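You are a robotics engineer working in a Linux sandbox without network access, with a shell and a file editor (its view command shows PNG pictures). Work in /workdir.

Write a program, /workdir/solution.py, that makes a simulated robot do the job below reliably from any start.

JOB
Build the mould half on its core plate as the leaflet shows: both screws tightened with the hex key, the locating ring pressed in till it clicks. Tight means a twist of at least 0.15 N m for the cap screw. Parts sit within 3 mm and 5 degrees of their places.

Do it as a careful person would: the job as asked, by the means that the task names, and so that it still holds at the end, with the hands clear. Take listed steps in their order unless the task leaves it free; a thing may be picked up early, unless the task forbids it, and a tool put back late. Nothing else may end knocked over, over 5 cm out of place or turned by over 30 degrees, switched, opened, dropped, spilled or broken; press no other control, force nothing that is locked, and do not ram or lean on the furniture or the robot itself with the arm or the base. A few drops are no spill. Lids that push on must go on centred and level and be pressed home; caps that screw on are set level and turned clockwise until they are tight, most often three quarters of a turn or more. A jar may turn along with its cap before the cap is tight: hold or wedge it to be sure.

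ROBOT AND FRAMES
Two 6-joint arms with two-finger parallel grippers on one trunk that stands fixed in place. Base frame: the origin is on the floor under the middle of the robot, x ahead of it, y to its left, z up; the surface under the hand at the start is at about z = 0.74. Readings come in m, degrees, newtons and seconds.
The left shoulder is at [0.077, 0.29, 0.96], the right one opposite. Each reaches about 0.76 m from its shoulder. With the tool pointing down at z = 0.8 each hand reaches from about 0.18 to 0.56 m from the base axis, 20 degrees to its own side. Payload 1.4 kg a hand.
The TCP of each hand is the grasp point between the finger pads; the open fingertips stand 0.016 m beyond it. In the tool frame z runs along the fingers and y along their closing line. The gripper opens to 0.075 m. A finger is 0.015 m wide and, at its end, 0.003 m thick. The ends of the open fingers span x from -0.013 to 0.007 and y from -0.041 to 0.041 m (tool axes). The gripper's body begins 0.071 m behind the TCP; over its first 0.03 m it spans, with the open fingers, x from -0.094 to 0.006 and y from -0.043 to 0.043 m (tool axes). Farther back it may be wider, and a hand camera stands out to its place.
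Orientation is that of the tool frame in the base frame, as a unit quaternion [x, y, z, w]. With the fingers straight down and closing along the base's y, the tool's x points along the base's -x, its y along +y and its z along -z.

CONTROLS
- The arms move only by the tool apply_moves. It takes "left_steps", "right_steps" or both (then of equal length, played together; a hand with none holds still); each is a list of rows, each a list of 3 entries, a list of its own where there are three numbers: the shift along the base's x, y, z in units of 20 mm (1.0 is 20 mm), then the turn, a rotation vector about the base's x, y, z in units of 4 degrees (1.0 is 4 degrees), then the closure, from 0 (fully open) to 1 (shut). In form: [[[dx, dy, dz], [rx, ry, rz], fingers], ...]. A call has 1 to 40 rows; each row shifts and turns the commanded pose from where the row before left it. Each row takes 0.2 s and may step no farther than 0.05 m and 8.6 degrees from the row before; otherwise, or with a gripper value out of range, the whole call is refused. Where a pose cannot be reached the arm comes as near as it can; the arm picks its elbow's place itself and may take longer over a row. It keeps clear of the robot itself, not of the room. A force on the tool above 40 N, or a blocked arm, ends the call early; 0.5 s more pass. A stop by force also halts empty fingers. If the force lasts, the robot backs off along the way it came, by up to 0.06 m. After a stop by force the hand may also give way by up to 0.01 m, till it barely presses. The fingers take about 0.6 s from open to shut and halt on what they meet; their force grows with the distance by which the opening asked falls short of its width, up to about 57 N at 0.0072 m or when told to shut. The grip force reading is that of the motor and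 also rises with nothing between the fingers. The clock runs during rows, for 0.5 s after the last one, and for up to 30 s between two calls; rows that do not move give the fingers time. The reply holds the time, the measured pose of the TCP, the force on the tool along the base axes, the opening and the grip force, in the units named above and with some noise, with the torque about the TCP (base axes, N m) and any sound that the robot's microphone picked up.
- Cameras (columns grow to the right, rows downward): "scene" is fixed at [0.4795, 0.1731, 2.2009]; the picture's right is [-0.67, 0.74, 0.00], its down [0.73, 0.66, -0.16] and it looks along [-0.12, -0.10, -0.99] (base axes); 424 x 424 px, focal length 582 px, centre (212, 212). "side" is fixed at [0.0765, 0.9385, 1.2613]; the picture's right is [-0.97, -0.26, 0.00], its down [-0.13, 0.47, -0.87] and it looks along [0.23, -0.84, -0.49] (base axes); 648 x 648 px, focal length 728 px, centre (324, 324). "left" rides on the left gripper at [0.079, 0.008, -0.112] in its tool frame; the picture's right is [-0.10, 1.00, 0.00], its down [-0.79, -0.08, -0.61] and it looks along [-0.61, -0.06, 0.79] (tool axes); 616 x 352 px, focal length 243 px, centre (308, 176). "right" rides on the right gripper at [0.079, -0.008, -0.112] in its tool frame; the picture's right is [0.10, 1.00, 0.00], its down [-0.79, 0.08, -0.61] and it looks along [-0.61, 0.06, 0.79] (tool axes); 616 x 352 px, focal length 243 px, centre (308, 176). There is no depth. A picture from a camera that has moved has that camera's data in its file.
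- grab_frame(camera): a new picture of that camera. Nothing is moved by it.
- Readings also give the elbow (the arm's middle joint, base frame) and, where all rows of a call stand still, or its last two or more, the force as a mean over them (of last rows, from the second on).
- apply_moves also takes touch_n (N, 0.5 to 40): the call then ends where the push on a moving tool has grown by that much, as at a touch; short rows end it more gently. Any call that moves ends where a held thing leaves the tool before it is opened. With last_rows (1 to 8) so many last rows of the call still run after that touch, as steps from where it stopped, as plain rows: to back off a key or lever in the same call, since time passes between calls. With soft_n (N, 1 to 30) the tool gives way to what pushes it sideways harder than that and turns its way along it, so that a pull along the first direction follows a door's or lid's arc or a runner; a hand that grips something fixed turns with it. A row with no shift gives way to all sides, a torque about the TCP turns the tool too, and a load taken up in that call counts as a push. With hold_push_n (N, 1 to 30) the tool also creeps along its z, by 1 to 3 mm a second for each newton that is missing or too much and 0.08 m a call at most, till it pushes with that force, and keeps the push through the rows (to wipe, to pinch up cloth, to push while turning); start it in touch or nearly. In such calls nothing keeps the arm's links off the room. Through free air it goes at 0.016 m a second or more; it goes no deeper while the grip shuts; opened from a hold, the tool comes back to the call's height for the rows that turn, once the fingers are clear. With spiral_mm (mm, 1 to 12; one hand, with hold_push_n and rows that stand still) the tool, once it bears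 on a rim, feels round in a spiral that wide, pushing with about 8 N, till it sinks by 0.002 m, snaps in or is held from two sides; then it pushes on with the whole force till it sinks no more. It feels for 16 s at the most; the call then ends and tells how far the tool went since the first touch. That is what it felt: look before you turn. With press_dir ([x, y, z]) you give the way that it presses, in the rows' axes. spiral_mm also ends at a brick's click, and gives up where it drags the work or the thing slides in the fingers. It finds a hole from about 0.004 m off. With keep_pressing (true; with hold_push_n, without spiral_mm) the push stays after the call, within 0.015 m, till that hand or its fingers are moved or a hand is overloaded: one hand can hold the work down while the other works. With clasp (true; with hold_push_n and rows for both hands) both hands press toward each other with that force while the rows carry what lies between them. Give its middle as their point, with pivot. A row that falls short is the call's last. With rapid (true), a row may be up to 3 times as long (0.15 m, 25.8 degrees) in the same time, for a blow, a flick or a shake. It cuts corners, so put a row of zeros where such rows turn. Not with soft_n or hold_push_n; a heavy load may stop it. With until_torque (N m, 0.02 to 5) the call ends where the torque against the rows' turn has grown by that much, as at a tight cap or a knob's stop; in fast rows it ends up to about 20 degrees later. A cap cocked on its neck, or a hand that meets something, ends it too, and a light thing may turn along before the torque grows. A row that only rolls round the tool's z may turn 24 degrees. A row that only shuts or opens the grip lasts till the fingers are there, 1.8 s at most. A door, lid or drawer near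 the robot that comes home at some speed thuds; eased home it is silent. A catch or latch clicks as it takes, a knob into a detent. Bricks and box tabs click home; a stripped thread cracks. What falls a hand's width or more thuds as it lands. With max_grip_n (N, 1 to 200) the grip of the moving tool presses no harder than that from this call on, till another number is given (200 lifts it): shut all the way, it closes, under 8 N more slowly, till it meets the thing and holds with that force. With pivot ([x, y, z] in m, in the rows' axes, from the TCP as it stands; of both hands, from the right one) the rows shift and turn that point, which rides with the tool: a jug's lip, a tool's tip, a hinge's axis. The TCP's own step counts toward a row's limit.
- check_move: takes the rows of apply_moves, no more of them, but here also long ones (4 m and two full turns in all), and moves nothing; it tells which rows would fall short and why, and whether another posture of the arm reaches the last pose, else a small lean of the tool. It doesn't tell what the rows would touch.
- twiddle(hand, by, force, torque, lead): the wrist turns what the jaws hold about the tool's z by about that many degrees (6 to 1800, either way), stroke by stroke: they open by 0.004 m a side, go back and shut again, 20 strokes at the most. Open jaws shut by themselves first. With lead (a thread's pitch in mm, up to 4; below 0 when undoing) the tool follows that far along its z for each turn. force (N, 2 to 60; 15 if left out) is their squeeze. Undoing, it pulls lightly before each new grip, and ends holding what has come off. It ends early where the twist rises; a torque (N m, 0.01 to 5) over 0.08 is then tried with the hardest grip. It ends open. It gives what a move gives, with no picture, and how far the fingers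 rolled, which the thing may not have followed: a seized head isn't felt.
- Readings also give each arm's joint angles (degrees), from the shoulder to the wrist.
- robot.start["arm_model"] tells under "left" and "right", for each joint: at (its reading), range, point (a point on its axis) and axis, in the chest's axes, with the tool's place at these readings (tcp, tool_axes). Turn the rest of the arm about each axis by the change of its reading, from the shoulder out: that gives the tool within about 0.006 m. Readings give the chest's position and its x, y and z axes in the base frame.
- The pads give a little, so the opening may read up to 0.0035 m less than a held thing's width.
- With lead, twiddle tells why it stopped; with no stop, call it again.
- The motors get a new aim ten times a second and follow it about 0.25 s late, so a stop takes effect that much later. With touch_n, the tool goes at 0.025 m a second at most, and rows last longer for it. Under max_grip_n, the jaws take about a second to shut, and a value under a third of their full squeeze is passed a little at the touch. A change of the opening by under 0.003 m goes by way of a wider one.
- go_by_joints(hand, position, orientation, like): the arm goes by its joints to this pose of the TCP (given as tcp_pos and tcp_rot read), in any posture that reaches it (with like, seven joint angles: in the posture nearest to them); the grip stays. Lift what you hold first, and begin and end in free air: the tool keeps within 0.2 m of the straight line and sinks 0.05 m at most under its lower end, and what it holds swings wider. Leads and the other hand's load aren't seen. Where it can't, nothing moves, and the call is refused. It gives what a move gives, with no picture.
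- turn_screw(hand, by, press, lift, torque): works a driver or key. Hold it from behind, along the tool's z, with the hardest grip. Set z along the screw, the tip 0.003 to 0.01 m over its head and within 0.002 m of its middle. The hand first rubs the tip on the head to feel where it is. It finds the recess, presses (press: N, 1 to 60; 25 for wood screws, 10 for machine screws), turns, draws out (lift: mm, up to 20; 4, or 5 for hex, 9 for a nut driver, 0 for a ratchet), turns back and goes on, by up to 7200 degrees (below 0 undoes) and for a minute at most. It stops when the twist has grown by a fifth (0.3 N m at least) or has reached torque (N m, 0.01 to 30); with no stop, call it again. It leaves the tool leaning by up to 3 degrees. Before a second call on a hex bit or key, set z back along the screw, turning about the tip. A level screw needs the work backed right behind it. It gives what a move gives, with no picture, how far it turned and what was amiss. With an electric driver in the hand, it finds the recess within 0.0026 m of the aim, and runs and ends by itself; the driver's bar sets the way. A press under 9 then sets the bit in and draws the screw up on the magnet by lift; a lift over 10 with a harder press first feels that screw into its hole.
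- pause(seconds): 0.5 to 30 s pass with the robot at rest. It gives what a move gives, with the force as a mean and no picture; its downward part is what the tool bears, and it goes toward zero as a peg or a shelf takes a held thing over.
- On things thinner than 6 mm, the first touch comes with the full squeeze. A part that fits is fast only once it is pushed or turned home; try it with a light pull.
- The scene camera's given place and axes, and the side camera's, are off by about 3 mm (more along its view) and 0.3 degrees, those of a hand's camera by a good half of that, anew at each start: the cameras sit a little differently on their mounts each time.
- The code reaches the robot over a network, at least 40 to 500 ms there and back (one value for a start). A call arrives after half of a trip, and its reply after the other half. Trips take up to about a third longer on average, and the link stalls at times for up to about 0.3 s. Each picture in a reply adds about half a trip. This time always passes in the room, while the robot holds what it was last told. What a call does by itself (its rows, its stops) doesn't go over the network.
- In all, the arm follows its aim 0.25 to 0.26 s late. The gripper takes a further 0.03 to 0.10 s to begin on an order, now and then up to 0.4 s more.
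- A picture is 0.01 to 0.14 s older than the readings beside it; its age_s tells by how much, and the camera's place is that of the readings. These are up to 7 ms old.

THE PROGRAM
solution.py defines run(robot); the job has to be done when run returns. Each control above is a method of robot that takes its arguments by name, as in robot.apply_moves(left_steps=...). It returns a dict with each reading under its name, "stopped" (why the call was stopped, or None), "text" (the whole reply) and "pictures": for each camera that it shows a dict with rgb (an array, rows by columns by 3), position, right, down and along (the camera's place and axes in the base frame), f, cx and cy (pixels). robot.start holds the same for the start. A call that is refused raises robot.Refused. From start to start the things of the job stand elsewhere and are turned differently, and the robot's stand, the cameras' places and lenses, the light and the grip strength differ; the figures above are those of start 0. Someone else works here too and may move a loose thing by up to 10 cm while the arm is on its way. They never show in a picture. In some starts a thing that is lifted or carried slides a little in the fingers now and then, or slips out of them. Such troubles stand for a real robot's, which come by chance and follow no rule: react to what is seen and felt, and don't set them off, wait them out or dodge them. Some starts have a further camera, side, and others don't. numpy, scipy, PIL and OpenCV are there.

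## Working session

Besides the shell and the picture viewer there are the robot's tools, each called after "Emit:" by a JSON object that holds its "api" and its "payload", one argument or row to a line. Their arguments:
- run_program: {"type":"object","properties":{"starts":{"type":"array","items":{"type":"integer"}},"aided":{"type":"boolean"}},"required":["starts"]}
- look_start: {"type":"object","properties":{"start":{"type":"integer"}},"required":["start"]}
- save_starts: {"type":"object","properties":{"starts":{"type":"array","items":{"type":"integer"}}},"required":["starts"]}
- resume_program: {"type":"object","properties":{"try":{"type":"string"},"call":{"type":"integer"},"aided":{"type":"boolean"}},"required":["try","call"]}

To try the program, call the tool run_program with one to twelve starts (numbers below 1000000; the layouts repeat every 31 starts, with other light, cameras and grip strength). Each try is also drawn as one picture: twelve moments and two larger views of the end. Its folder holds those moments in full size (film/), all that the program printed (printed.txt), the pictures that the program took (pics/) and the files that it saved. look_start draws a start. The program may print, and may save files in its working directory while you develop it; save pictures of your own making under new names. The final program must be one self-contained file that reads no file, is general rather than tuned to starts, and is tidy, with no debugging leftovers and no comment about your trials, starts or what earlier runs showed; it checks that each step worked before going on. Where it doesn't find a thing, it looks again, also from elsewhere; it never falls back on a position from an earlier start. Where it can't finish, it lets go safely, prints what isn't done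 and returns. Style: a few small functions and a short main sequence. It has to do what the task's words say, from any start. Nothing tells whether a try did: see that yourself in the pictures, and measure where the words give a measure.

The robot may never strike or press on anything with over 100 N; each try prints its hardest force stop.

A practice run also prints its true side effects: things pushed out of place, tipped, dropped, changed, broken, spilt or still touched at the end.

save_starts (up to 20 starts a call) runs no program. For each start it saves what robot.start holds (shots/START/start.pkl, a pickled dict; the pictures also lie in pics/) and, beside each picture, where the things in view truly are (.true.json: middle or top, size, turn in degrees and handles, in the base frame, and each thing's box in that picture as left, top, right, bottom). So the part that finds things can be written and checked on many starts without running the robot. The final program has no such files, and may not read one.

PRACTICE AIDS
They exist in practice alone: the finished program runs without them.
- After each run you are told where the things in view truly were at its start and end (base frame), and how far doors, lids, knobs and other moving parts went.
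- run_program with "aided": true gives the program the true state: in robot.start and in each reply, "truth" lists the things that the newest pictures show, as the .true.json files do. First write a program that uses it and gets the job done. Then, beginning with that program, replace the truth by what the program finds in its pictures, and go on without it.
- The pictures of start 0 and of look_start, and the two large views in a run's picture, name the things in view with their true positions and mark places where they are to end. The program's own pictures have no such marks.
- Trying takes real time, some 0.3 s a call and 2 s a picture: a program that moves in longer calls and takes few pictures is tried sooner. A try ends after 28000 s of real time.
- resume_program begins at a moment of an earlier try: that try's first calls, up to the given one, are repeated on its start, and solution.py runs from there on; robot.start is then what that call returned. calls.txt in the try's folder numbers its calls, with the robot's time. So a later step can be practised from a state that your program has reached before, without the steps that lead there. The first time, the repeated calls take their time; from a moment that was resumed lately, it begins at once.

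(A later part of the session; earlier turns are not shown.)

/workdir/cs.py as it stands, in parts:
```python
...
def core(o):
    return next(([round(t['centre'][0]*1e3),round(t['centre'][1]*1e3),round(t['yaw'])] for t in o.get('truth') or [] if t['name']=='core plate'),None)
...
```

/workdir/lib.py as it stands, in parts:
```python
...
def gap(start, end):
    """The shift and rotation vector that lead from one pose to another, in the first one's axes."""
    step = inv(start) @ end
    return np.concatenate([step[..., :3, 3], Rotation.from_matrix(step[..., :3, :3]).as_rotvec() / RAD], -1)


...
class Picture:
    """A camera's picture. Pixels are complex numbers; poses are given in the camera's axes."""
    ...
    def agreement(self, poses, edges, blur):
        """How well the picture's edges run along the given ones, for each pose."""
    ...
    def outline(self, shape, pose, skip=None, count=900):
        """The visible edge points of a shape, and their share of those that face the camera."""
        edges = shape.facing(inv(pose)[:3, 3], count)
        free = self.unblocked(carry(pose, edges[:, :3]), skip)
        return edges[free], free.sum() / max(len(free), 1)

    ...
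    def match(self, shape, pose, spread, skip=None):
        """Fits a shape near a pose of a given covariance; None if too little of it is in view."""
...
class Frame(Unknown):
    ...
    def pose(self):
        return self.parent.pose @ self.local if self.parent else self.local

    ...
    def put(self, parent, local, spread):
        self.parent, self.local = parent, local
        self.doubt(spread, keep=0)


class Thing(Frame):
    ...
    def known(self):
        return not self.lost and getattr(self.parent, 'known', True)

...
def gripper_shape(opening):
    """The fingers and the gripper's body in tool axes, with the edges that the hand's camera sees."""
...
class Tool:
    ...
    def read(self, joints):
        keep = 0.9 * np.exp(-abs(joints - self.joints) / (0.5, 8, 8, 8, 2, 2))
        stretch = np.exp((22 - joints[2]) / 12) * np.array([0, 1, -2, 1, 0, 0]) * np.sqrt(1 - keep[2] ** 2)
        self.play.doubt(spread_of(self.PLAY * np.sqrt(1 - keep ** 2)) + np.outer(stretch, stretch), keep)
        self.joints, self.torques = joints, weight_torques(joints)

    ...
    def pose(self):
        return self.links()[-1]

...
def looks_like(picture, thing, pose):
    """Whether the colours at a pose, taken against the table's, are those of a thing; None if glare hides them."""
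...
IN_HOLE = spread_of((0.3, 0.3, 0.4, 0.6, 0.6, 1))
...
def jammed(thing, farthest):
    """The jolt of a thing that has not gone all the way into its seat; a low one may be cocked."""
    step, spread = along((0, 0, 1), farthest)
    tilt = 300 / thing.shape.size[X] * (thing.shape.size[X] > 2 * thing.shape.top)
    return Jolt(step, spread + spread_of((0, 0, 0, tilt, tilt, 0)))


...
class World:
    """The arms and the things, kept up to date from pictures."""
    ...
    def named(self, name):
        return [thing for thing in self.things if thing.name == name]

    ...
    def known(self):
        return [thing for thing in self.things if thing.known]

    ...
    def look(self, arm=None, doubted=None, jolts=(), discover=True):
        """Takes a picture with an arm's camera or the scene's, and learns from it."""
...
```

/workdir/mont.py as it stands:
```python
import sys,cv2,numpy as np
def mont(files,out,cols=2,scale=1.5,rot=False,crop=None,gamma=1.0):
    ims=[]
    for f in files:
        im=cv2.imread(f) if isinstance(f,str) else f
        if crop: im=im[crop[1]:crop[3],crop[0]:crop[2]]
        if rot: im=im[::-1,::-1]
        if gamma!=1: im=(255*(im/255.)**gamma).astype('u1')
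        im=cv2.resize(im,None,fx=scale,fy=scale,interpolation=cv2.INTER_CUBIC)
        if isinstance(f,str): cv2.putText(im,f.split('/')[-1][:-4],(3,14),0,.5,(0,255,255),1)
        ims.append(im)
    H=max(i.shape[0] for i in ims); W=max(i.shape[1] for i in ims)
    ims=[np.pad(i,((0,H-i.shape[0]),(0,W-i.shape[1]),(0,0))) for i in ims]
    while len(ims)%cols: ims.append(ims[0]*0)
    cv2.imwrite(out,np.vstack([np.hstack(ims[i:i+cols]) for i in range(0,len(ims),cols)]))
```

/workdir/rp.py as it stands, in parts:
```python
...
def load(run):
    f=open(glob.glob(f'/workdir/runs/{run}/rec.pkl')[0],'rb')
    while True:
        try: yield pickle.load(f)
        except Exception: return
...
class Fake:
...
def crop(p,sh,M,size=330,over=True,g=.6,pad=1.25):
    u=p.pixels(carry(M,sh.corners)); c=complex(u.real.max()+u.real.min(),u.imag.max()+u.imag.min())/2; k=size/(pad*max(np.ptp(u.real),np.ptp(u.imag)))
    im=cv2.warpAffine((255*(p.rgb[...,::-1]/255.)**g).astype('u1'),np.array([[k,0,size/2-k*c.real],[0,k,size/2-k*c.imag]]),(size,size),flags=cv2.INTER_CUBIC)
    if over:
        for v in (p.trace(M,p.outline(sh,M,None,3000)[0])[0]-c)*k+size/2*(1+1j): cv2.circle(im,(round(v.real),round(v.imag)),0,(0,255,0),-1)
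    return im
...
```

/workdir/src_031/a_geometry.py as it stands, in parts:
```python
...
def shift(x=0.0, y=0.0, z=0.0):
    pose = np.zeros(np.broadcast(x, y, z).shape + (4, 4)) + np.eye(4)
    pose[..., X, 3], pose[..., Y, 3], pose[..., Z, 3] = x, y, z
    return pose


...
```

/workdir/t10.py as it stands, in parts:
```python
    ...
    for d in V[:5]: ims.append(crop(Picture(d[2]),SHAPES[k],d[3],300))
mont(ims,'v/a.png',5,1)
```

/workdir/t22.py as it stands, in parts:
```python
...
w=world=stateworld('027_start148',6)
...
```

```bash
cd /workdir && cat > t26.py <<'E'
"""replay of a final run's pictures only"""
from rp import *
d='runs/%s/pics/'%sys.argv[1]; N=int(sys.argv[2])
def get(f):
    j=json.load(open(f[:-3]+'json')); j['rgb']=cv2.imread(f)[...,::-1].copy(); return j
fs=sorted(glob.glob(d+'*.png'),key=lambda f:int(os.path.basename(f).split('_')[0]))
start=next(load('032_start170'))[2]; r=Fake(start); w=World(r); arms={a.name:a for a in w.arms}; n=[0]; k=0
lib.log=lambda *a:print('[%d]'%n[0],*a)
for f in fs:
    n[0],cam=os.path.basename(f)[:-4].split('_'); n[0]=int(n[0])
    if not n[0]: continue
    if n[0]>N: break
    r.cur={'pictures':{cam:get(f)}}; arm=arms.get(cam); k+=1
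    if k==2:
        for t in w.known(): t.lost=bool(t.match and t.match.share<.85 and not t.parent)
    if n[0]>40 and not len(w.spots): w.spots=np.array([1j])
    if arm:
        p=Picture(r.cur['pictures'][cam]); M=inv(arm.camera.local)@arm.fingers.local
        arm.opening=max((75,36,21),key=lambda o:p.agreement(M[None],p.outline(gripper_shape(o),M)[0][:200],2.0)[0])
    w.look(arm)
    if arm and arm.name=='right': print(n[0],arm.opening,'q',arm.tool.joints.round(),'off',arm.tool.offset.value,'play',arm.tool.play.value[1:4],'base',gap(arm.tool.shoulder,arm.tool.base.pose)[:5],'sag',arm.tool.sag.value[1:4],'core',w.core.pose[:2,3],w.core.seen)
E
time python t26.py 031_start170 135 | cut -c1-230
```

```text
[1]   found leaflet  [ 715.27 -103.52  738.  ] 1.0 None
[1]   found core plate  [464.81 -85.54 740.  ] 1.0 [0.85 1.   0.17]
[1]   found rack  [ 477.88 -276.3   740.  ] 1.0 [0.59 1.   1.78]
[1]   found clamp plate  [342.31 -90.82 740.  ] 1.0 [0.89 1.   0.88]
[1]   found pin retainer  [603.76  -7.15 740.  ] 1.0 [0.69 1.   0.29]
[1]   found support plate  [442.55 155.76 740.  ] 1.0 [0.7  1.   0.01]
[1]   found spacer block  [585.44 241.26 740.  ] 1.0 [0.85 1.   0.28]
[1]   found spacer block  [686.6 194.4 740. ] 1.0 [0.83 1.   0.36]
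[1]   found locating ring  [ 363.67 -382.61  740.  ] 1.0 [0.99 1.   0.25]
[1]   found core insert  [ 332.83 -231.62  740.  ] 1.0 [0.98 1.   0.01]
[1]   found core insert  [ 389.54 -276.99  740.  ] 1.0 [0.95 1.   0.14]
[1]   found core insert  [ 552.43 -143.26  740.  ] 1.0 [0.92 1.   0.09]
[1]   found core insert  [ 513.27 -210.67  740.  ] 1.0 [0.91 1.   0.  ]
[1]   found return spring  [492.81 338.47 740.  ] 1.0 [0.65 1.   0.04]
[8]   found return spring  [566.48  92.52 740.  ] 1.0 [0.95 1.   0.56]
[10]   jolt rack [-0.74 -6.98 -0.9   0.05  0.11 -0.25] [0.45 0.88]
27 75 q [28. 19. 97. 49. -0. -0.] off [-0.64 -0.22  0.05 -5.68 -0.23  2.16] play [-0.  0. -0.] base [-25.89   8.71  -1.16  -0.25  -1.17] sag [0.04 0.09 0.35] core [461.71 -88.  ] True
29 75 q [  16.   57.   44.   88.  -30. -107.] off [-0.18  0.12 -1.57 -4.59  0.66  2.53] play [-0.17  0.35 -0.11] base [-29.84   5.94  -3.52   0.13  -0.51] sag [0.04 0.07 0.15] core [461.7  -87.81] True
32 75 q [36. 55. 45. 87. 28. 94.] off [-0.18  0.05 -1.32 -4.93  0.48  2.68] play [-0.13  0.27 -0.15] base [-29.49   5.15  -2.04   0.04  -0.57] sag [0.05 0.07 0.19] core [461.69 -87.75] True
34 75 q [ 52.  -5. 127.  34.  33.  42.] off [-0.24 -0.19 -1.19 -4.81  0.44  2.66] play [0.01 0.01 0.02] base [-28.65   5.34  -3.02  -0.    -0.55] sag [0.05 0.06 0.23] core [461.7  -87.84] True
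37 75 q [ -4.  -0. 121.  40. -39. -56.] off [-0.17 -0.26 -1.26 -4.64  0.5   2.65] play [ 0.01 -0.   -0.03] base [-28.13   5.24  -4.01   0.08  -0.57] sag [0.05 0.06 0.24] core [461.74 -87.87] True
[39]   BEWILDERED 5
39 75 q [26. 58. 31. 89. -2. -5.] off [-0.39 -2.4  -3.   -7.48  0.11  2.38] play [ 1.39 -2.81  1.4 ] base [-27.45   5.33  -4.4    0.12  -0.63] sag [0.06 0.06 0.22] core [461.71 -87.83] True
[42]   BEWILDERED 5
[42]   jolt locating ring [ 4.52 -1.62  4.73 -0.12 -0.18 -2.55] [0.29 0.87]
42 36 q [ 12.  17. 127.  38.  -0.  -2.] off [ 0.18 -0.83 -2.27 -1.5   1.39  3.38] play [0.01 0.   0.01] base [-27.57   5.88  -4.74   0.17  -0.62] sag [0.06 0.06 0.22] core [461.73 -87.82] None
[44]   jolt clamp plate [ 2.63 -0.17  0.16  0.13  0.01 -0.28] [0.52 0.75]
44 36 q [ 11.  23. 126.  24.  -2.  -4.] off [-0.26 -0.93 -1.6  -2.81  0.88  2.72] play [-0.    0.   -0.03] base [-29.24   7.14  -4.8    0.1   -0.57] sag [0.06 0.06 0.23] core [460.61 -87.61] True
47 36 q [ 12.  23. 125.  27.  -1.  -4.] off [-0.3  -0.91 -1.42 -3.13  0.79  2.65] play [ 0.01  0.01 -0.01] base [-29.35   7.25  -4.6    0.09  -0.56] sag [0.06 0.05 0.22] core [460.61 -87.58] True
[51]   LOST core insert [0.09 1.   0.06]
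51 21 q [ 12.  22. 124.  29.  -1.  -4.] off [-0.35 -0.87 -1.33 -3.31  0.75  2.64] play [ 0.   -0.   -0.03] base [-29.45   7.31  -4.46   0.09  -0.56] sag [0.06 0.05 0.22] core [460.59 -87.59] True
55 21 q [ 23.  56.  60.  59.  -3. -14.] off [-0.36  0.35 -0.88 -5.11  0.61  2.65] play [ 0.03  0.   -0.16] base [-30.12   7.03   2.63  -0.07  -0.45] sag [ 0.03  0.06 -0.03] core [460.75 -87.75] True
58 21 q [23. 48. 78. 49. -1. -4.] off [-0.37  0.45 -0.81 -5.27  0.57  2.63] play [ 0.03 -0.02 -0.19] base [-30.2    7.13   3.26  -0.1   -0.39] sag [ 0.02  0.04 -0.05] core [460.85 -87.77] True
61 21 q [24. 50. 78. 47. -1. -4.] off [-0.33  0.49 -0.81 -5.34  0.55  2.65] play [ 0.02 -0.01 -0.14] base [-30.27   6.95   3.54  -0.11  -0.34] sag [ 0.02  0.05 -0.06] core [460.85 -87.76] True
63 21 q [24. 50. 78. 47. -2. -4.] off [-0.3   0.49 -0.81 -5.38  0.52  2.66] play [ 0.   -0.02 -0.14] base [-30.27   6.83   3.63  -0.13  -0.31] sag [ 0.02  0.05 -0.06] core [460.87 -87.76] True
66 21 q [24. 50. 78. 48. -2. -4.] off [-0.29  0.49 -0.8  -5.41  0.49  2.66] play [ 0.02 -0.01 -0.15] base [-30.26   6.79   3.75  -0.14  -0.28] sag [ 0.01  0.05 -0.06] core [460.91 -87.76] True
68 21 q [24. 50. 78. 48. -2. -4.] off [-0.28  0.49 -0.8  -5.43  0.47  2.67] play [-0.   -0.02 -0.14] base [-30.25   6.72   3.8   -0.15  -0.26] sag [ 0.01  0.05 -0.06] core [460.93 -87.75] True
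[74]   jolt core insert [-1.77  0.39 -0.61  0.01 -0.    0.12] [0.26 0.81]
74 36 q [23. 48. 75. 55. -1. -5.] off [-0.2   0.64 -0.69 -5.61  0.43  2.73] play [ 0.03 -0.04 -0.16] base [-30.24   6.44   4.69  -0.19  -0.25] sag [ 0.01  0.04 -0.06] core [460.89 -87.86] True
77 36 q [21. 36. 80. 57.  2. -6.] off [-0.12  0.65 -0.71 -5.58  0.41  2.83] play [ 0.   -0.02 -0.08] base [-30.43   6.12   4.57  -0.23  -0.25] sag [ 0.    0.04 -0.07] core [460.64 -87.93] True
79 36 q [32. 31. 89. 55. 26. 61.] off [-0.17  0.77 -0.72 -5.6   0.38  2.83] play [ 0.03 -0.01 -0.08] base [-30.7    6.23   4.87  -0.28  -0.21] sag [-0.    0.03 -0.06] core [460.5  -88.05] True
81 36 q [31. 28. 89. 57.  8. 29.] off [-0.18  0.98 -0.75 -5.64  0.4   2.84] play [ 0.03 -0.02 -0.07] base [-31.09   6.22   5.36  -0.28  -0.24] sag [-0.01  0.02 -0.08] core [460.34 -88.16] True
84 36 q [29. 23. 97. 55.  8. 29.] off [-0.17  0.95 -0.72 -5.62  0.41  2.83] play [-0.01 -0.02 -0.03] base [-31.34   6.13   5.29  -0.27  -0.24] sag [-0.01  0.01 -0.07] core [460.09 -88.32] True
86 36 q [  7.  28.  87.  64. -29. -80.] off [-0.17  0.84 -0.7  -5.61  0.39  2.78] play [-0.01 -0.   -0.05] base [-31.2    6.17   4.92  -0.26  -0.24] sag [-0.    0.02 -0.07] core [460.11 -88.27] True
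[89]   found ejector plate  [411.64 463.91 740.  ] 1.0 [0.96 0.59 0.  ]
[91]   jolt core insert [-1.62  0.17 -0.1   0.01 -0.   -0.46] [0.36 0.76]
91 36 q [16. 56. 51. 59.  2.  3.] off [-0.11  0.77 -0.74 -5.57  0.42  2.81] play [-0.11  0.24 -0.05] base [-30.84   5.94   4.67  -0.24  -0.21] sag [-0.    0.02  0.  ] core [460.25 -88.23] True
[94]   jolt clamp plate [ 4.18  1.81 -0.03  0.02  0.02  0.07] [0.39 0.72]
94 36 q [ -1.  19. 113.  20. -31. -42.] off [-0.1   0.71 -0.72 -5.56  0.42  2.8 ] play [-0.01  0.01  0.04] base [-30.73   5.93   4.49  -0.23  -0.22] sag [-0.    0.03  0.05] core [460.19 -88.23] True
96 36 q [ 11.  42.  66.  66. -10. -39.] off [-0.11  0.65 -0.7  -5.52  0.41  2.8 ] play [-0.03 -0.03  0.03] base [-30.61   6.     4.24  -0.23  -0.21] sag [-0.    0.03  0.03] core [460.15 -88.17] True
[99]   found core insert  [ 441.47 -110.77  764.  ] 1.0 [0.94 1.   0.06]
101 36 q [  6.  23. 107.  52.  19.  76.] off [-0.08  0.72 -0.66 -5.55  0.41  2.8 ] play [ 0.02 -0.01 -0.07] base [-30.78   5.74   3.98  -0.16  -0.31] sag [-0.    0.03  0.05] core [459.89 -88.26] None
[104]   jolt core insert [-0.96 -1.28  0.14  0.    0.01  0.09] [0.51 0.88]
[104]   LOST core insert [0.23 0.72 0.68]
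104 36 q [  4.  19.  99.  67.  -0. -63.] off [-0.07  0.68 -0.67 -5.51  0.4   2.78] play [-0.03 -0.05 -0.07] base [-30.75   5.64   3.78  -0.16  -0.29] sag [0.   0.02 0.07] core [459.86 -88.28] True
106 36 q [ -33.   15.  114.   63.  -45. -103.] off [-0.05  0.42 -0.61 -5.51  0.45  2.75] play [-0.01 -0.01 -0.14] base [-30.45   5.66   3.34  -0.15  -0.18] sag [0.01 0.02 0.16] core [459.9 -88.3] None
[109]   found core insert  [ 441.13 -110.72  764.  ] 1.0 [0.94 1.   0.07]
[111]   LOST core insert [0.11 0.83 2.82]
111 36 q [26. 38. 82. 53. 16. 50.] off [-0.04  0.38 -0.59 -5.49  0.44  2.75] play [ 0.01 -0.01 -0.03] base [-30.57   5.43   3.21  -0.15  -0.15] sag [0.01 0.02 0.17] core [459.67 -88.52] True
113 36 q [34. 32. 82. 66. 14. 64.] off [-0.06  0.41 -0.6  -5.51  0.45  2.76] play [ 0.   -0.02 -0.07] base [-30.68   5.52   3.22  -0.15  -0.16] sag [0.01 0.02 0.17] core [459.65 -88.51] True
116 36 q [ -3.  31.  92.  62. -45. -92.] off [-0.07  0.34 -0.59 -5.51  0.42  2.74] play [-0.02 -0.02 -0.04] base [-30.68   5.55   3.16  -0.17  -0.14] sag [0.01 0.02 0.17] core [459.62 -88.56] True
[118]   found core insert  [ 543.23 -146.23  764.  ] 1.0 [0.88 0.64 0.06]
[120]   LOST core insert [ 0.17  1.   21.88]
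120 36 q [16. 55. 53. 57. -2. -7.] off [-0.04  0.27 -0.63 -5.51  0.45  2.75] play [-0.01  0.16 -0.04] base [-30.67   5.35   3.1   -0.16  -0.12] sag [0.01 0.03 0.19] core [459.55 -88.67] True
122 36 q [39. 44. 71. 62. 43. 75.] off [-0.07  0.25 -0.58 -5.5   0.44  2.76] play [ 0.04 -0.   -0.07] base [-30.71   5.53   2.98  -0.17  -0.14] sag [0.02 0.03 0.21] core [459.46 -88.74] True
125 36 q [ 33.  18. 115.  19.  30.  33.] off [-0.08  0.27 -0.61 -5.5   0.44  2.76] play [ 0.01 -0.01 -0.03] base [-30.98   5.56   2.98  -0.17  -0.13] sag [0.01 0.03 0.19] core [459.27 -88.77] True
[127]   found core insert  [ 382.32 -278.19  764.  ] 1.0 [0.95 1.   0.05]
[129]   LOST core insert [ 0.27  1.   10.46]
[129]   LOST locating ring [ 0.95  0.73 54.07]
[129]   found locating ring  [ 360.13 -383.63  740.01] 1.0 [0.95 0.72 0.97]
129 36 q [  3.  23. 107.  45.  -1.  -8.] off [-0.1   0.24 -0.63 -5.47  0.43  2.76] play [-0.04 -0.02  0.03] base [-30.99   5.69   2.81  -0.17  -0.15] sag [0.02 0.03 0.19] core [459.2  -88.77] True
131 36 q [ 3. 20. 97. 69. -1. -4.] off [-0.1   0.21 -0.62 -5.44  0.42  2.75] play [-0.06 -0.04 -0.04] base [-30.98   5.76   2.62  -0.18  -0.15] sag [0.02 0.02 0.21] core [459.19 -88.75] True
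133 36 q [-10.  12. 110.  60. -14. -76.] off [-0.09  0.21 -0.62 -5.46  0.43  2.75] play [-0.01 -0.01 -0.04] base [-30.98   5.71   2.65  -0.17  -0.15] sag [0.02 0.03 0.21] core [459.19 -88.77] None
real	0m40.770s
user	0m40.209s
sys	0m0.241s
```

```bash
cd /workdir; sed -n '/^def strain/,/^$/p' src/e_terrain.py; cat > t27.py <<'E'
from rp import *
import re
for f in sorted(glob.glob('runs/0[123]*/out.txt')):
    ns=[int(m) for m in re.findall(r'\[(\d+)\]   BEWILD',open(f).read())]
    if not ns or not os.path.exists(f[:-7]+'rec.pkl'): 
        if ns: print(f,ns,'no rec')
        continue
    last=None
    for i,(n,kw,o) in enumerate(load(f.split('/')[1])):
        if n=='apply_moves': last=o
        if i in ns: s=kw['camera']; print(f,i,s,last[s+'_joint angles'],last[s+'_ft_force'])
        if i>max(ns): break
s=next(load('032_start170'))[2]; print(str(s['arm_model']['right'])[:1200])
E
python t27.py; cat src/e_terrain.py | sed -n 1,91p
```

```text
def strain(joints):
    """The price of being near the joints' limits or at full stretch."""
    room = np.minimum(joints - JOINT_LOW, JOINT_HIGH - joints) - (0, 0, 8, 1, 2, 2)
    return np.where(room < 0, 1000, (4, 4, 25, 4, 4, 4) * np.exp(-abs(room) / (6, 6, 9, 6, 6, 6))).sum(-1)

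runs/014_start28/out.txt 152 left [-36.2, 74.3, 0.0, 32.0, 64.0, 38.6, -78.2] [4.8, 4.1, 0.0]
runs/015_start12/out.txt 27 right [37.5, 64.0, 0.0, 22.5, 84.0, 86.9, -2.3] [4.3, 3.3, -1.4]
runs/015_start12/out.txt 29 right [26.4, 43.1, 0.0, 53.9, 71.6, 68.0, -39.0] [-3.9, -0.9, -2.9]
runs/015_start12/out.txt 33 right [3.4, 34.2, 0.0, 68.8, 66.7, 84.1, -1.3] [-1.0, -0.3, -1.1]
runs/015_start25/out.txt 118 left [52.8, 55.2, 0.0, 16.6, 88.6, 69.2, -9.6] [0.9, -2.1, 1.1]
runs/015_start25/out.txt 123 left [57.8, 47.4, 0.0, 79.2, 65.2, 86.6, 62.8] [1.4, -2.3, 0.2]
runs/015_start25/out.txt 129 left [54.2, 29.6, 0.0, 108.4, 23.2, 72.1, -26.0] [0.5, 0.5, 0.7]
runs/016_start76/out.txt 10 left [25.8, 70.2, 0.0, 23.2, 85.0, 45.5, -79.0] [4.1, -2.9, -0.3]
runs/016_start76/out.txt 19 left [45.6, 40.3, 0.0, 69.4, 53.3, 88.3, -0.5] [-0.4, 1.3, -1.7]
runs/016_start77/out.txt 29 right [25.8, 56.9, 0.0, 33.6, 87.8, 88.3, -3.9] [5.7, 3.4, 1.9]
runs/016_start77/out.txt 31 right [0.0, 27.6, 0.0, 109.5, 52.9, 69.6, -89.2] [-3.1, 1.2, -0.8]
runs/019_start105/out.txt 27 right [37.6, 65.5, 0.0, 20.8, 85.2, 87.1, -2.0] [-0.6, -0.9, 0.6]
runs/019_start105/out.txt 29 right [26.3, 37.2, 0.0, 65.3, 66.3, 67.4, -38.7] [-3.6, 0.1, -3.0]
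runs/032_start170/out.txt 33 right [37.2, 32.3, 0.0, 73.4, 70.3, 88.4, -5.4] [-2.2, -2.2, -2.2]
runs/032_start170/out.txt 35 right [5.0, 33.5, 0.0, 65.2, 69.6, 89.6, -3.6] [0.3, -0.2, -1.5]
{'at': [-50.13, 2.65, 0.0, 99.0, 77.78, 90.63, -49.7], 'range': [[-148.0, 173.0], [-88.0, 118.0], [0.0, 0.0], [2.0, 175.0], [-88.0, 88.0], [2.0, 178.0], [-118.0, 118.0]], 'point': [[0.06, -0.3, -0.0409], [0.0728, -0.3153, 0.0], [0.0728, -0.3153, 0.0], [0.0807, -0.3247, 0.2637], [0.2423, -0.5182, 0.273], [0.268, -0.549, 0.1994], [0.2426, -0.5193, 0.1637]], 'axis': [[0.0, 0.0, 1.0], [0.7675, 0.6411, 0.0], [0.0, 0.0, 0.0], [0.7675, 0.6411, 0.0], [0.7675, 0.6411, 0.0], [-0.641, 0.7674, -0.01], [-0.002, -0.0147, -0.9999]], 'slides': [False, False, False, False, False, False, False], 'tcp': [0.1984, -0.5208, 0.0328], 'tool_axes': [[-1.0, 0.0075, 0.0019], [0.0075, 0.9999, -0.0147], [-0.002, -0.0147, -0.9999]]}
# ---------------------------------------------------------------- keeping clear

BEAM = Shape([box(245, 864, 800, 856, 44)] + [rod(55, 856, 1000, 60, 300 * side) for side in BOTH])
LINK_SHAPES = {1: Shape([box(75, 100, -40, 305)]), 2: Shape([box(80, 85, -40, 285, -55)]),
               3: Shape([box(100, 85, -35, 110)]), 5: Shape([rod(32, -35, 70)])}


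def camera_shape(side):
    cube = carry(shift(79.1, 8 * side, -112.4) @ turn(Y, -37.7), box(24, 26, -25, 0)[0])
    return Shape([(cube, []), box(110, 20, -138, -122, 30, 5 * side)])


def skin(shape, pitch):
    """Points spread over the faces of a shape."""
    points = []
    for corners in shape.solids:
        for a, b, c in corners[ConvexHull(corners).simplices]:
            count = int(max(norm(b - a), norm(c - a)) / pitch * 1.5) + 1
            i, j = np.triu_indices(count + 1)
            points.append(a + np.outer(i / count, b - a) + np.outer(1 - j / count, c - a))
    points = np.vstack([shape.corners] + points)
    return points[np.unique(np.round(points / pitch), axis=0, return_index=True)[1]]


LINK_POINTS = {number: skin(shape, 40) for number, shape in LINK_SHAPES.items()}


@functools.lru_cache(maxsize=None)
def hand_points(opening, side):
    """Points on the hand, its wrist and its camera, in tool axes."""
    gripper = gripper_shape(opening)
    fine, coarse = skin(gripper, 4), skin(gripper, 10)
    wrist = Shape([rod(33, -135, -100, -44.3), rod(52, -215, -135, -44.3)])
    tips = [(x, way * (opening / 2 + y), 17) for x in (-8.5, 6.3) for way in BOTH for y in (0, 2.7)]
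    ends, underside, roots = fine[:, Z] > -5, fine[:, X] > 5.9, (coarse[:, Z] <= -5) & (coarse[:, Z] > -100)
    return np.vstack([tips, gripper.corners, fine[ends | underside], coarse[roots],
                      skin(camera_shape(side), 10), skin(wrist, 28)]).astype('f4')


class Terrain:
    """Height maps of all that stands around, grown by several margins."""
    MARGINS, PRICES = (1, 3, 7, 16), (1000, 6, 2, 0.5)
    CORNER, SIZE = np.array([-300, -1000]), (2000, 1300)

    def __init__(self, items):
        self.maps = np.full((len(self.MARGINS), *self.SIZE), TABLE, 'i2')
        solids = [carry(pose, corners) for shape, pose in items for corners in shape.solids]
        for corners in sorted(solids, key=lambda c: c[:, Z].max()):
            hull = cv2.convexHull(np.round(corners[:, :2] - self.CORNER).astype('i4'))
            for heights, margin in zip(self.maps, self.MARGINS):
                cv2.fillConvexPoly(heights, hull, int(corners[:, Z].max()))
                cv2.polylines(heights, [hull], True, int(corners[:, Z].max()), 2 * margin - 1)

    def cells(self, points):
        columns = np.clip((points[..., X] + 0.5 - self.CORNER[X]).astype('i4'), 0, self.SIZE[1] - 1)
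        rows = np.clip((points[..., Y] + 0.5 - self.CORNER[Y]).astype('i4'), 0, self.SIZE[0] - 1)
        return columns + self.SIZE[1] * rows

    def height(self, points, grown=0):
        return self.maps[grown].take(self.cells(points))

    def cost(self, poses, points):
        """The price of nearness for each tool pose; the fingertips need no margin below them."""
        world = carry(poses.astype('f4'), points.astype('f4'))
        cells = self.cells(world)
        share = np.clip((norm(points[:, ::2] - (0, 12), axis=1) - 15) / 50, 0, 1).astype('f4')
        total, near = np.zeros(len(poses)), np.arange(len(poses))
        for heights, margin, price in list(zip(self.maps, self.MARGINS, self.PRICES))[::-1]:
            near = near[(heights.take(cells[near]) + (margin + 2) * share - 0.7 > world[near, :, Z]).any(1)]
            total[near] += price
        return total


def strain(joints):
    """The price of being near the joints' limits or at full stretch."""
    room = np.minimum(joints - JOINT_LOW, JOINT_HIGH - joints) - (0, 0, 8, 1, 2, 2)
    return np.where(room < 0, 1000, (4, 4, 25, 4, 4, 4) * np.exp(-abs(room) / (6, 6, 9, 6, 6, 6))).sum(-1)


def glide(corners, pace):
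    """Joint angles row by row through given ones, easing in and out; pace is the longest step."""
    fine = np.vstack([np.linspace(a, b, 20) for a, b in zip(corners, corners[1:])])
    poses = links(fine)[-1]
    steps = gap(poses[:-1], poses[1:])
    rows = norm(steps[:, :3], axis=1) / pace, norm(steps[:, 3:], axis=1) / 7.5, abs(np.diff(fine, axis=0)).max(1) / 9
    clock = np.r_[0, np.cumsum(np.max(rows, 0))]
    speed = np.minimum(1, 0.4 * np.arange(1, int(clock[-1] + 2.6) + 1))
    times = np.cumsum(np.minimum(speed, speed[::-1]))
    return np.transpose([np.interp(times / times[-1] * clock[-1], clock, column) for column in fine.T])
```

```bash
cd /workdir && python - <<'E'
s=open('t26.py').read()
s=s.replace("    w.look(arm)\n","""    if n[0]==51: ins=min(w.named('core insert'),key=lambda t:t.pose[0,3]); ins.put(None,shift(0,0,-900),IN_HOLE)
    if n[0]>=74:
        seat=min(ins.kind.seats,key=lambda s:norm((w.core.pose@s)[:2,3]-(444,-107))); ins.put(w.core,seat,IN_HOLE); ins.lost=False
        p=w.look(arm,ins,[jammed(ins,14)]); cam=arm.camera if arm else w.overhead
        print(n[0],'INS',ins.seen,ins.match and np.array(ins.match[2:]),looks_like(p,ins,inv(cam.pose)@ins.pose),gap(seat,ins.local)[:3],'core',w.core.seen,w.core.match and np.array(w.core.match[2:]))
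        if arm: ims.append(crop(p,w.core.shape,inv(cam.pose)@w.core.pose,over=False))
        continue
    w.look(arm); print('   core',w.core.match and np.array(w.core.match[2:]))
""").replace("k=0\n","k=0; ims=[]\n")+"mont(ims,'v/a.png',5,1)\n"
open('t28.py','w').write(s)
E
python t28.py 031_start170 135 | sed -n '/^37 /,$p' | cut -c1-150; grep -n "core insert" src/a_geometry.py; sed -n 36,100p runs/031_start170/calls.txt | awk '{printf "%s:%s%s ", $1,$2,substr($4,1,1)}'
```

```text
37 75 q [ -4.  -0. 121.  40. -39. -56.] off [-0.17 -0.26 -1.26 -4.64  0.5   2.65] play [ 0.01 -0.   -0.03] base [-28.13   5.24  -4.01   0.08  -0.57] s
[39]   BEWILDERED 5
   core [ 0.78  0.56 26.88]
39 75 q [26. 58. 31. 89. -2. -5.] off [-0.39 -2.4  -3.   -7.48  0.11  2.38] play [ 1.39 -2.81  1.4 ] base [-27.45   5.33  -4.4    0.12  -0.63] sag [0.
[42]   BEWILDERED 5
[42]   jolt locating ring [ 4.52 -1.62  4.73 -0.12 -0.18 -2.55] [0.29 0.87]
   core [ 0.77  0.12 17.46]
42 36 q [ 12.  17. 127.  38.  -0.  -2.] off [ 0.18 -0.83 -2.27 -1.5   1.39  3.38] play [0.01 0.   0.01] base [-27.57   5.88  -4.74   0.17  -0.62] sag 
[44]   jolt clamp plate [ 2.63 -0.17  0.16  0.13  0.01 -0.28] [0.52 0.75]
   core [0.73 0.39 3.82]
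44 36 q [ 11.  23. 126.  24.  -2.  -4.] off [-0.26 -0.93 -1.6  -2.81  0.88  2.72] play [-0.    0.   -0.03] base [-29.24   7.14  -4.8    0.1   -0.57] s
   core [0.83 0.27 1.2 ]
47 36 q [ 12.  23. 125.  27.  -1.  -4.] off [-0.3  -0.91 -1.42 -3.13  0.79  2.65] play [ 0.01  0.01 -0.01] base [-29.35   7.25  -4.6    0.09  -0.56] s
   core [0.9  0.27 5.69]
51 21 q [ 12.  22. 124.  29.  -1.  -4.] off [-0.35 -0.87 -1.33 -3.31  0.75  2.64] play [ 0.   -0.   -0.03] base [-29.45   7.31  -4.46   0.09  -0.56] s
   core [ 0.79  0.88 45.39]
55 21 q [ 23.  56.  60.  59.  -3. -14.] off [-0.36  0.35 -0.88 -5.11  0.61  2.65] play [ 0.03  0.   -0.16] base [-30.13   7.02   2.63  -0.07  -0.45] s
   core [ 0.78  0.8  18.72]
58 21 q [23. 48. 78. 49. -1. -4.] off [-0.37  0.45 -0.81 -5.27  0.57  2.63] play [ 0.03 -0.02 -0.19] base [-30.2    7.13   3.26  -0.1   -0.39] sag [ 0
   core [0.79 0.7  4.27]
61 21 q [24. 50. 78. 47. -1. -4.] off [-0.33  0.49 -0.81 -5.34  0.55  2.65] play [ 0.02 -0.01 -0.13] base [-30.27   6.94   3.54  -0.11  -0.34] sag [ 0
   core [0.78 0.71 5.51]
63 21 q [24. 50. 78. 47. -2. -4.] off [-0.3   0.49 -0.81 -5.38  0.52  2.66] play [ 0.   -0.02 -0.14] base [-30.27   6.83   3.63  -0.13  -0.31] sag [ 0
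   core [0.79 0.71 4.96]
66 21 q [24. 50. 78. 48. -2. -4.] off [-0.29  0.49 -0.8  -5.41  0.49  2.66] play [ 0.02 -0.01 -0.15] base [-30.26   6.79   3.76  -0.14  -0.28] sag [ 0
   core [0.77 0.71 4.43]
68 21 q [24. 50. 78. 48. -2. -4.] off [-0.28  0.49 -0.8  -5.43  0.47  2.67] play [-0.   -0.02 -0.14] base [-30.26   6.72   3.8   -0.15  -0.26] sag [ 0
[74]   jolt core insert [-1.78  0.44 -0.67  0.01 -0.   -0.01] [0.26 0.81]
74 INS True [0.86 0.51 3.48] True [0.26 0.15 0.13] core True [ 0.64  0.7  31.78]
77 INS True [0.89 0.51 5.9 ] True [0.38 0.19 0.02] core True [ 0.75  0.96 29.04]
79 INS True [ 0.93  0.51 10.57] True [ 0.61 -0.02  0.51] core True [0.76 0.89 9.09]
81 INS True [0.89 0.49 8.85] True [0.54 0.14 0.35] core True [0.8  0.85 7.81]
84 INS None None True [0. 0. 0.] core True [0.73 0.82 6.56]
86 INS None None True [0. 0. 0.] core True [ 0.74  0.99 15.96]
[89]   found ejector plate  [411.64 463.86 740.  ] 1.0 [0.96 0.58 0.  ]
89 INS None None None [0. 0. 0.] core True [0.85 0.34 0.81]
[91]   jolt core insert [-1.63  0.11 -0.04  0.01 -0.   -0.53] [0.34 0.76]
91 INS None None None [0. 0. 0.] core True [ 0.57  0.3  11.86]
[94]   jolt clamp plate [ 4.22  1.73 -0.02  0.02  0.01  0.05] [0.32 0.72]
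94 INS True [0.85 0.47 0.57] True [0.   0.01 0.06] core True [0.59 0.98 9.12]
[96]   jolt core insert [ 1.05 -0.29  1.54  0.07  0.25  0.  ] [0.  0.8]
96 INS True [0.8  0.49 3.46] None [ 0.08 -0.07  0.27] core True [ 0.72  1.   17.79]
[99]   jolt core insert [ 2.65 -4.51 23.02  0.01  0.29  0.  ] [0.   0.97]
99 INS True [0.97 0.86 3.02] True [0.23 0.   5.49] core True [0.91 0.46 1.96]
101 INS None None None [0. 0. 0.] core None None
[104]   jolt core insert [-0.97 -1.26  0.11  0.    0.01  0.14] [0.51 0.88]
[104]   jolt core insert [ 0.35  0.14  0.15 -0.18  0.19 -0.  ] [0.   0.82]
104 INS True [0.82 0.5  3.89] None [0.13 0.15 0.01] core True [0.88 0.35 5.54]
106 INS None [0.82 0.5  3.89] True [0. 0. 0.] core None [0.88 0.35 5.54]
[109]   jolt core insert [ 2.21 -3.27 18.09  0.02  0.27  0.  ] [0.   0.98]
109 INS True [0.98 0.86 2.72] True [ 0.22 -0.    5.48] core True [0.9  0.78 4.22]
111 INS True [0.93 0.51 7.33] True [0.39 0.07 0.43] core True [ 0.77  0.87 16.67]
113 INS True [0.95 0.49 2.56] True [0.29 0.   0.26] core True [0.75 0.88 5.84]
116 INS None None None [0. 0. 0.] core True [0.71 1.   8.57]
[118]   jolt core insert [ 1.88 -2.53 15.08  0.03  0.25  0.  ] [0.   0.98]
118 INS True [0.98 0.87 2.33] True [ 0.2  -0.01  5.45] core True [0.89 0.69 1.67]
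120 INS None None None [0. 0. 0.] core True [ 0.74  0.49 33.82]
122 INS True [0.83 0.26 6.43] True [ 0.32 -0.06  0.57] core True [0.76 0.58 4.55]
125 INS True [0.93 0.39 5.98] True [0.43 0.03 0.31] core True [ 0.82  0.76 10.15]
127 INS None None None [0. 0. 0.] core True [0.92 0.16 1.89]
[129]   jolt core insert [ 0.74 -0.28  0.76 -0.19  0.32 -0.  ] [0.   0.85]
[129]   LOST locating ring [ 0.95  0.73 52.45]
[129]   found locating ring  [ 360.15 -383.68  740.01] 1.0 [0.96 0.72 0.97]
129 INS True [0.85 0.48 4.12] True [0.22 0.15 0.23] core True [ 0.83  0.86 15.62]
131 INS None None None [0. 0. 0.] core True [0.86 0.75 9.88]
133 INS True [0.78 0.47 0.17] True [-0.01  0.04  0.07] core None [0.86 0.75 9.88]
226:    'core insert': Kind(Shape([rod(10.8, 15.3, 22.6), rod(8.6, 0, 15.3)],
36:79.6a 37:79.7g 38:81.6a 39:82.8a 40:84.6a 41:84.7g 42:90.4a 43:90.5g 44:96.8a 45:96.8g 46:102.5a 47:102.6g 48:105.9a 49:105.9g 50:109.2a 51:109.3g 52:112.6a 53:112.6g 54:114.7a 55:115.5a 56:116.8a 57:118.9a 58:118.9g 59:121.8a 60:121.8g 61:124.7a 62:124.8g 63:127.2a 64:127.3g 65:129.9a 66:130.0g 67:135.1a 68:135.2g 69:141.7a 70:141.7g 71:147.5a 72:147.5g 73:151.5a 74:151.5g 75:154.7a 76:154.7g 77:160.2a 78:160.3g 79:164.6a 80:164.7g 81:170.7a 82:170.7g 83:174.3a 84:174.4g 85:179.8a 86:179.8g 87:185.3a 88:185.4g 89:188.3a 90:188.4g 91:194.4a 92:194.4g 93:200.7a 94:200.8g 95:206.5a 96:206.6g 97:210.7a 98:210.8g 99:213.8a 100:213.9g 
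```

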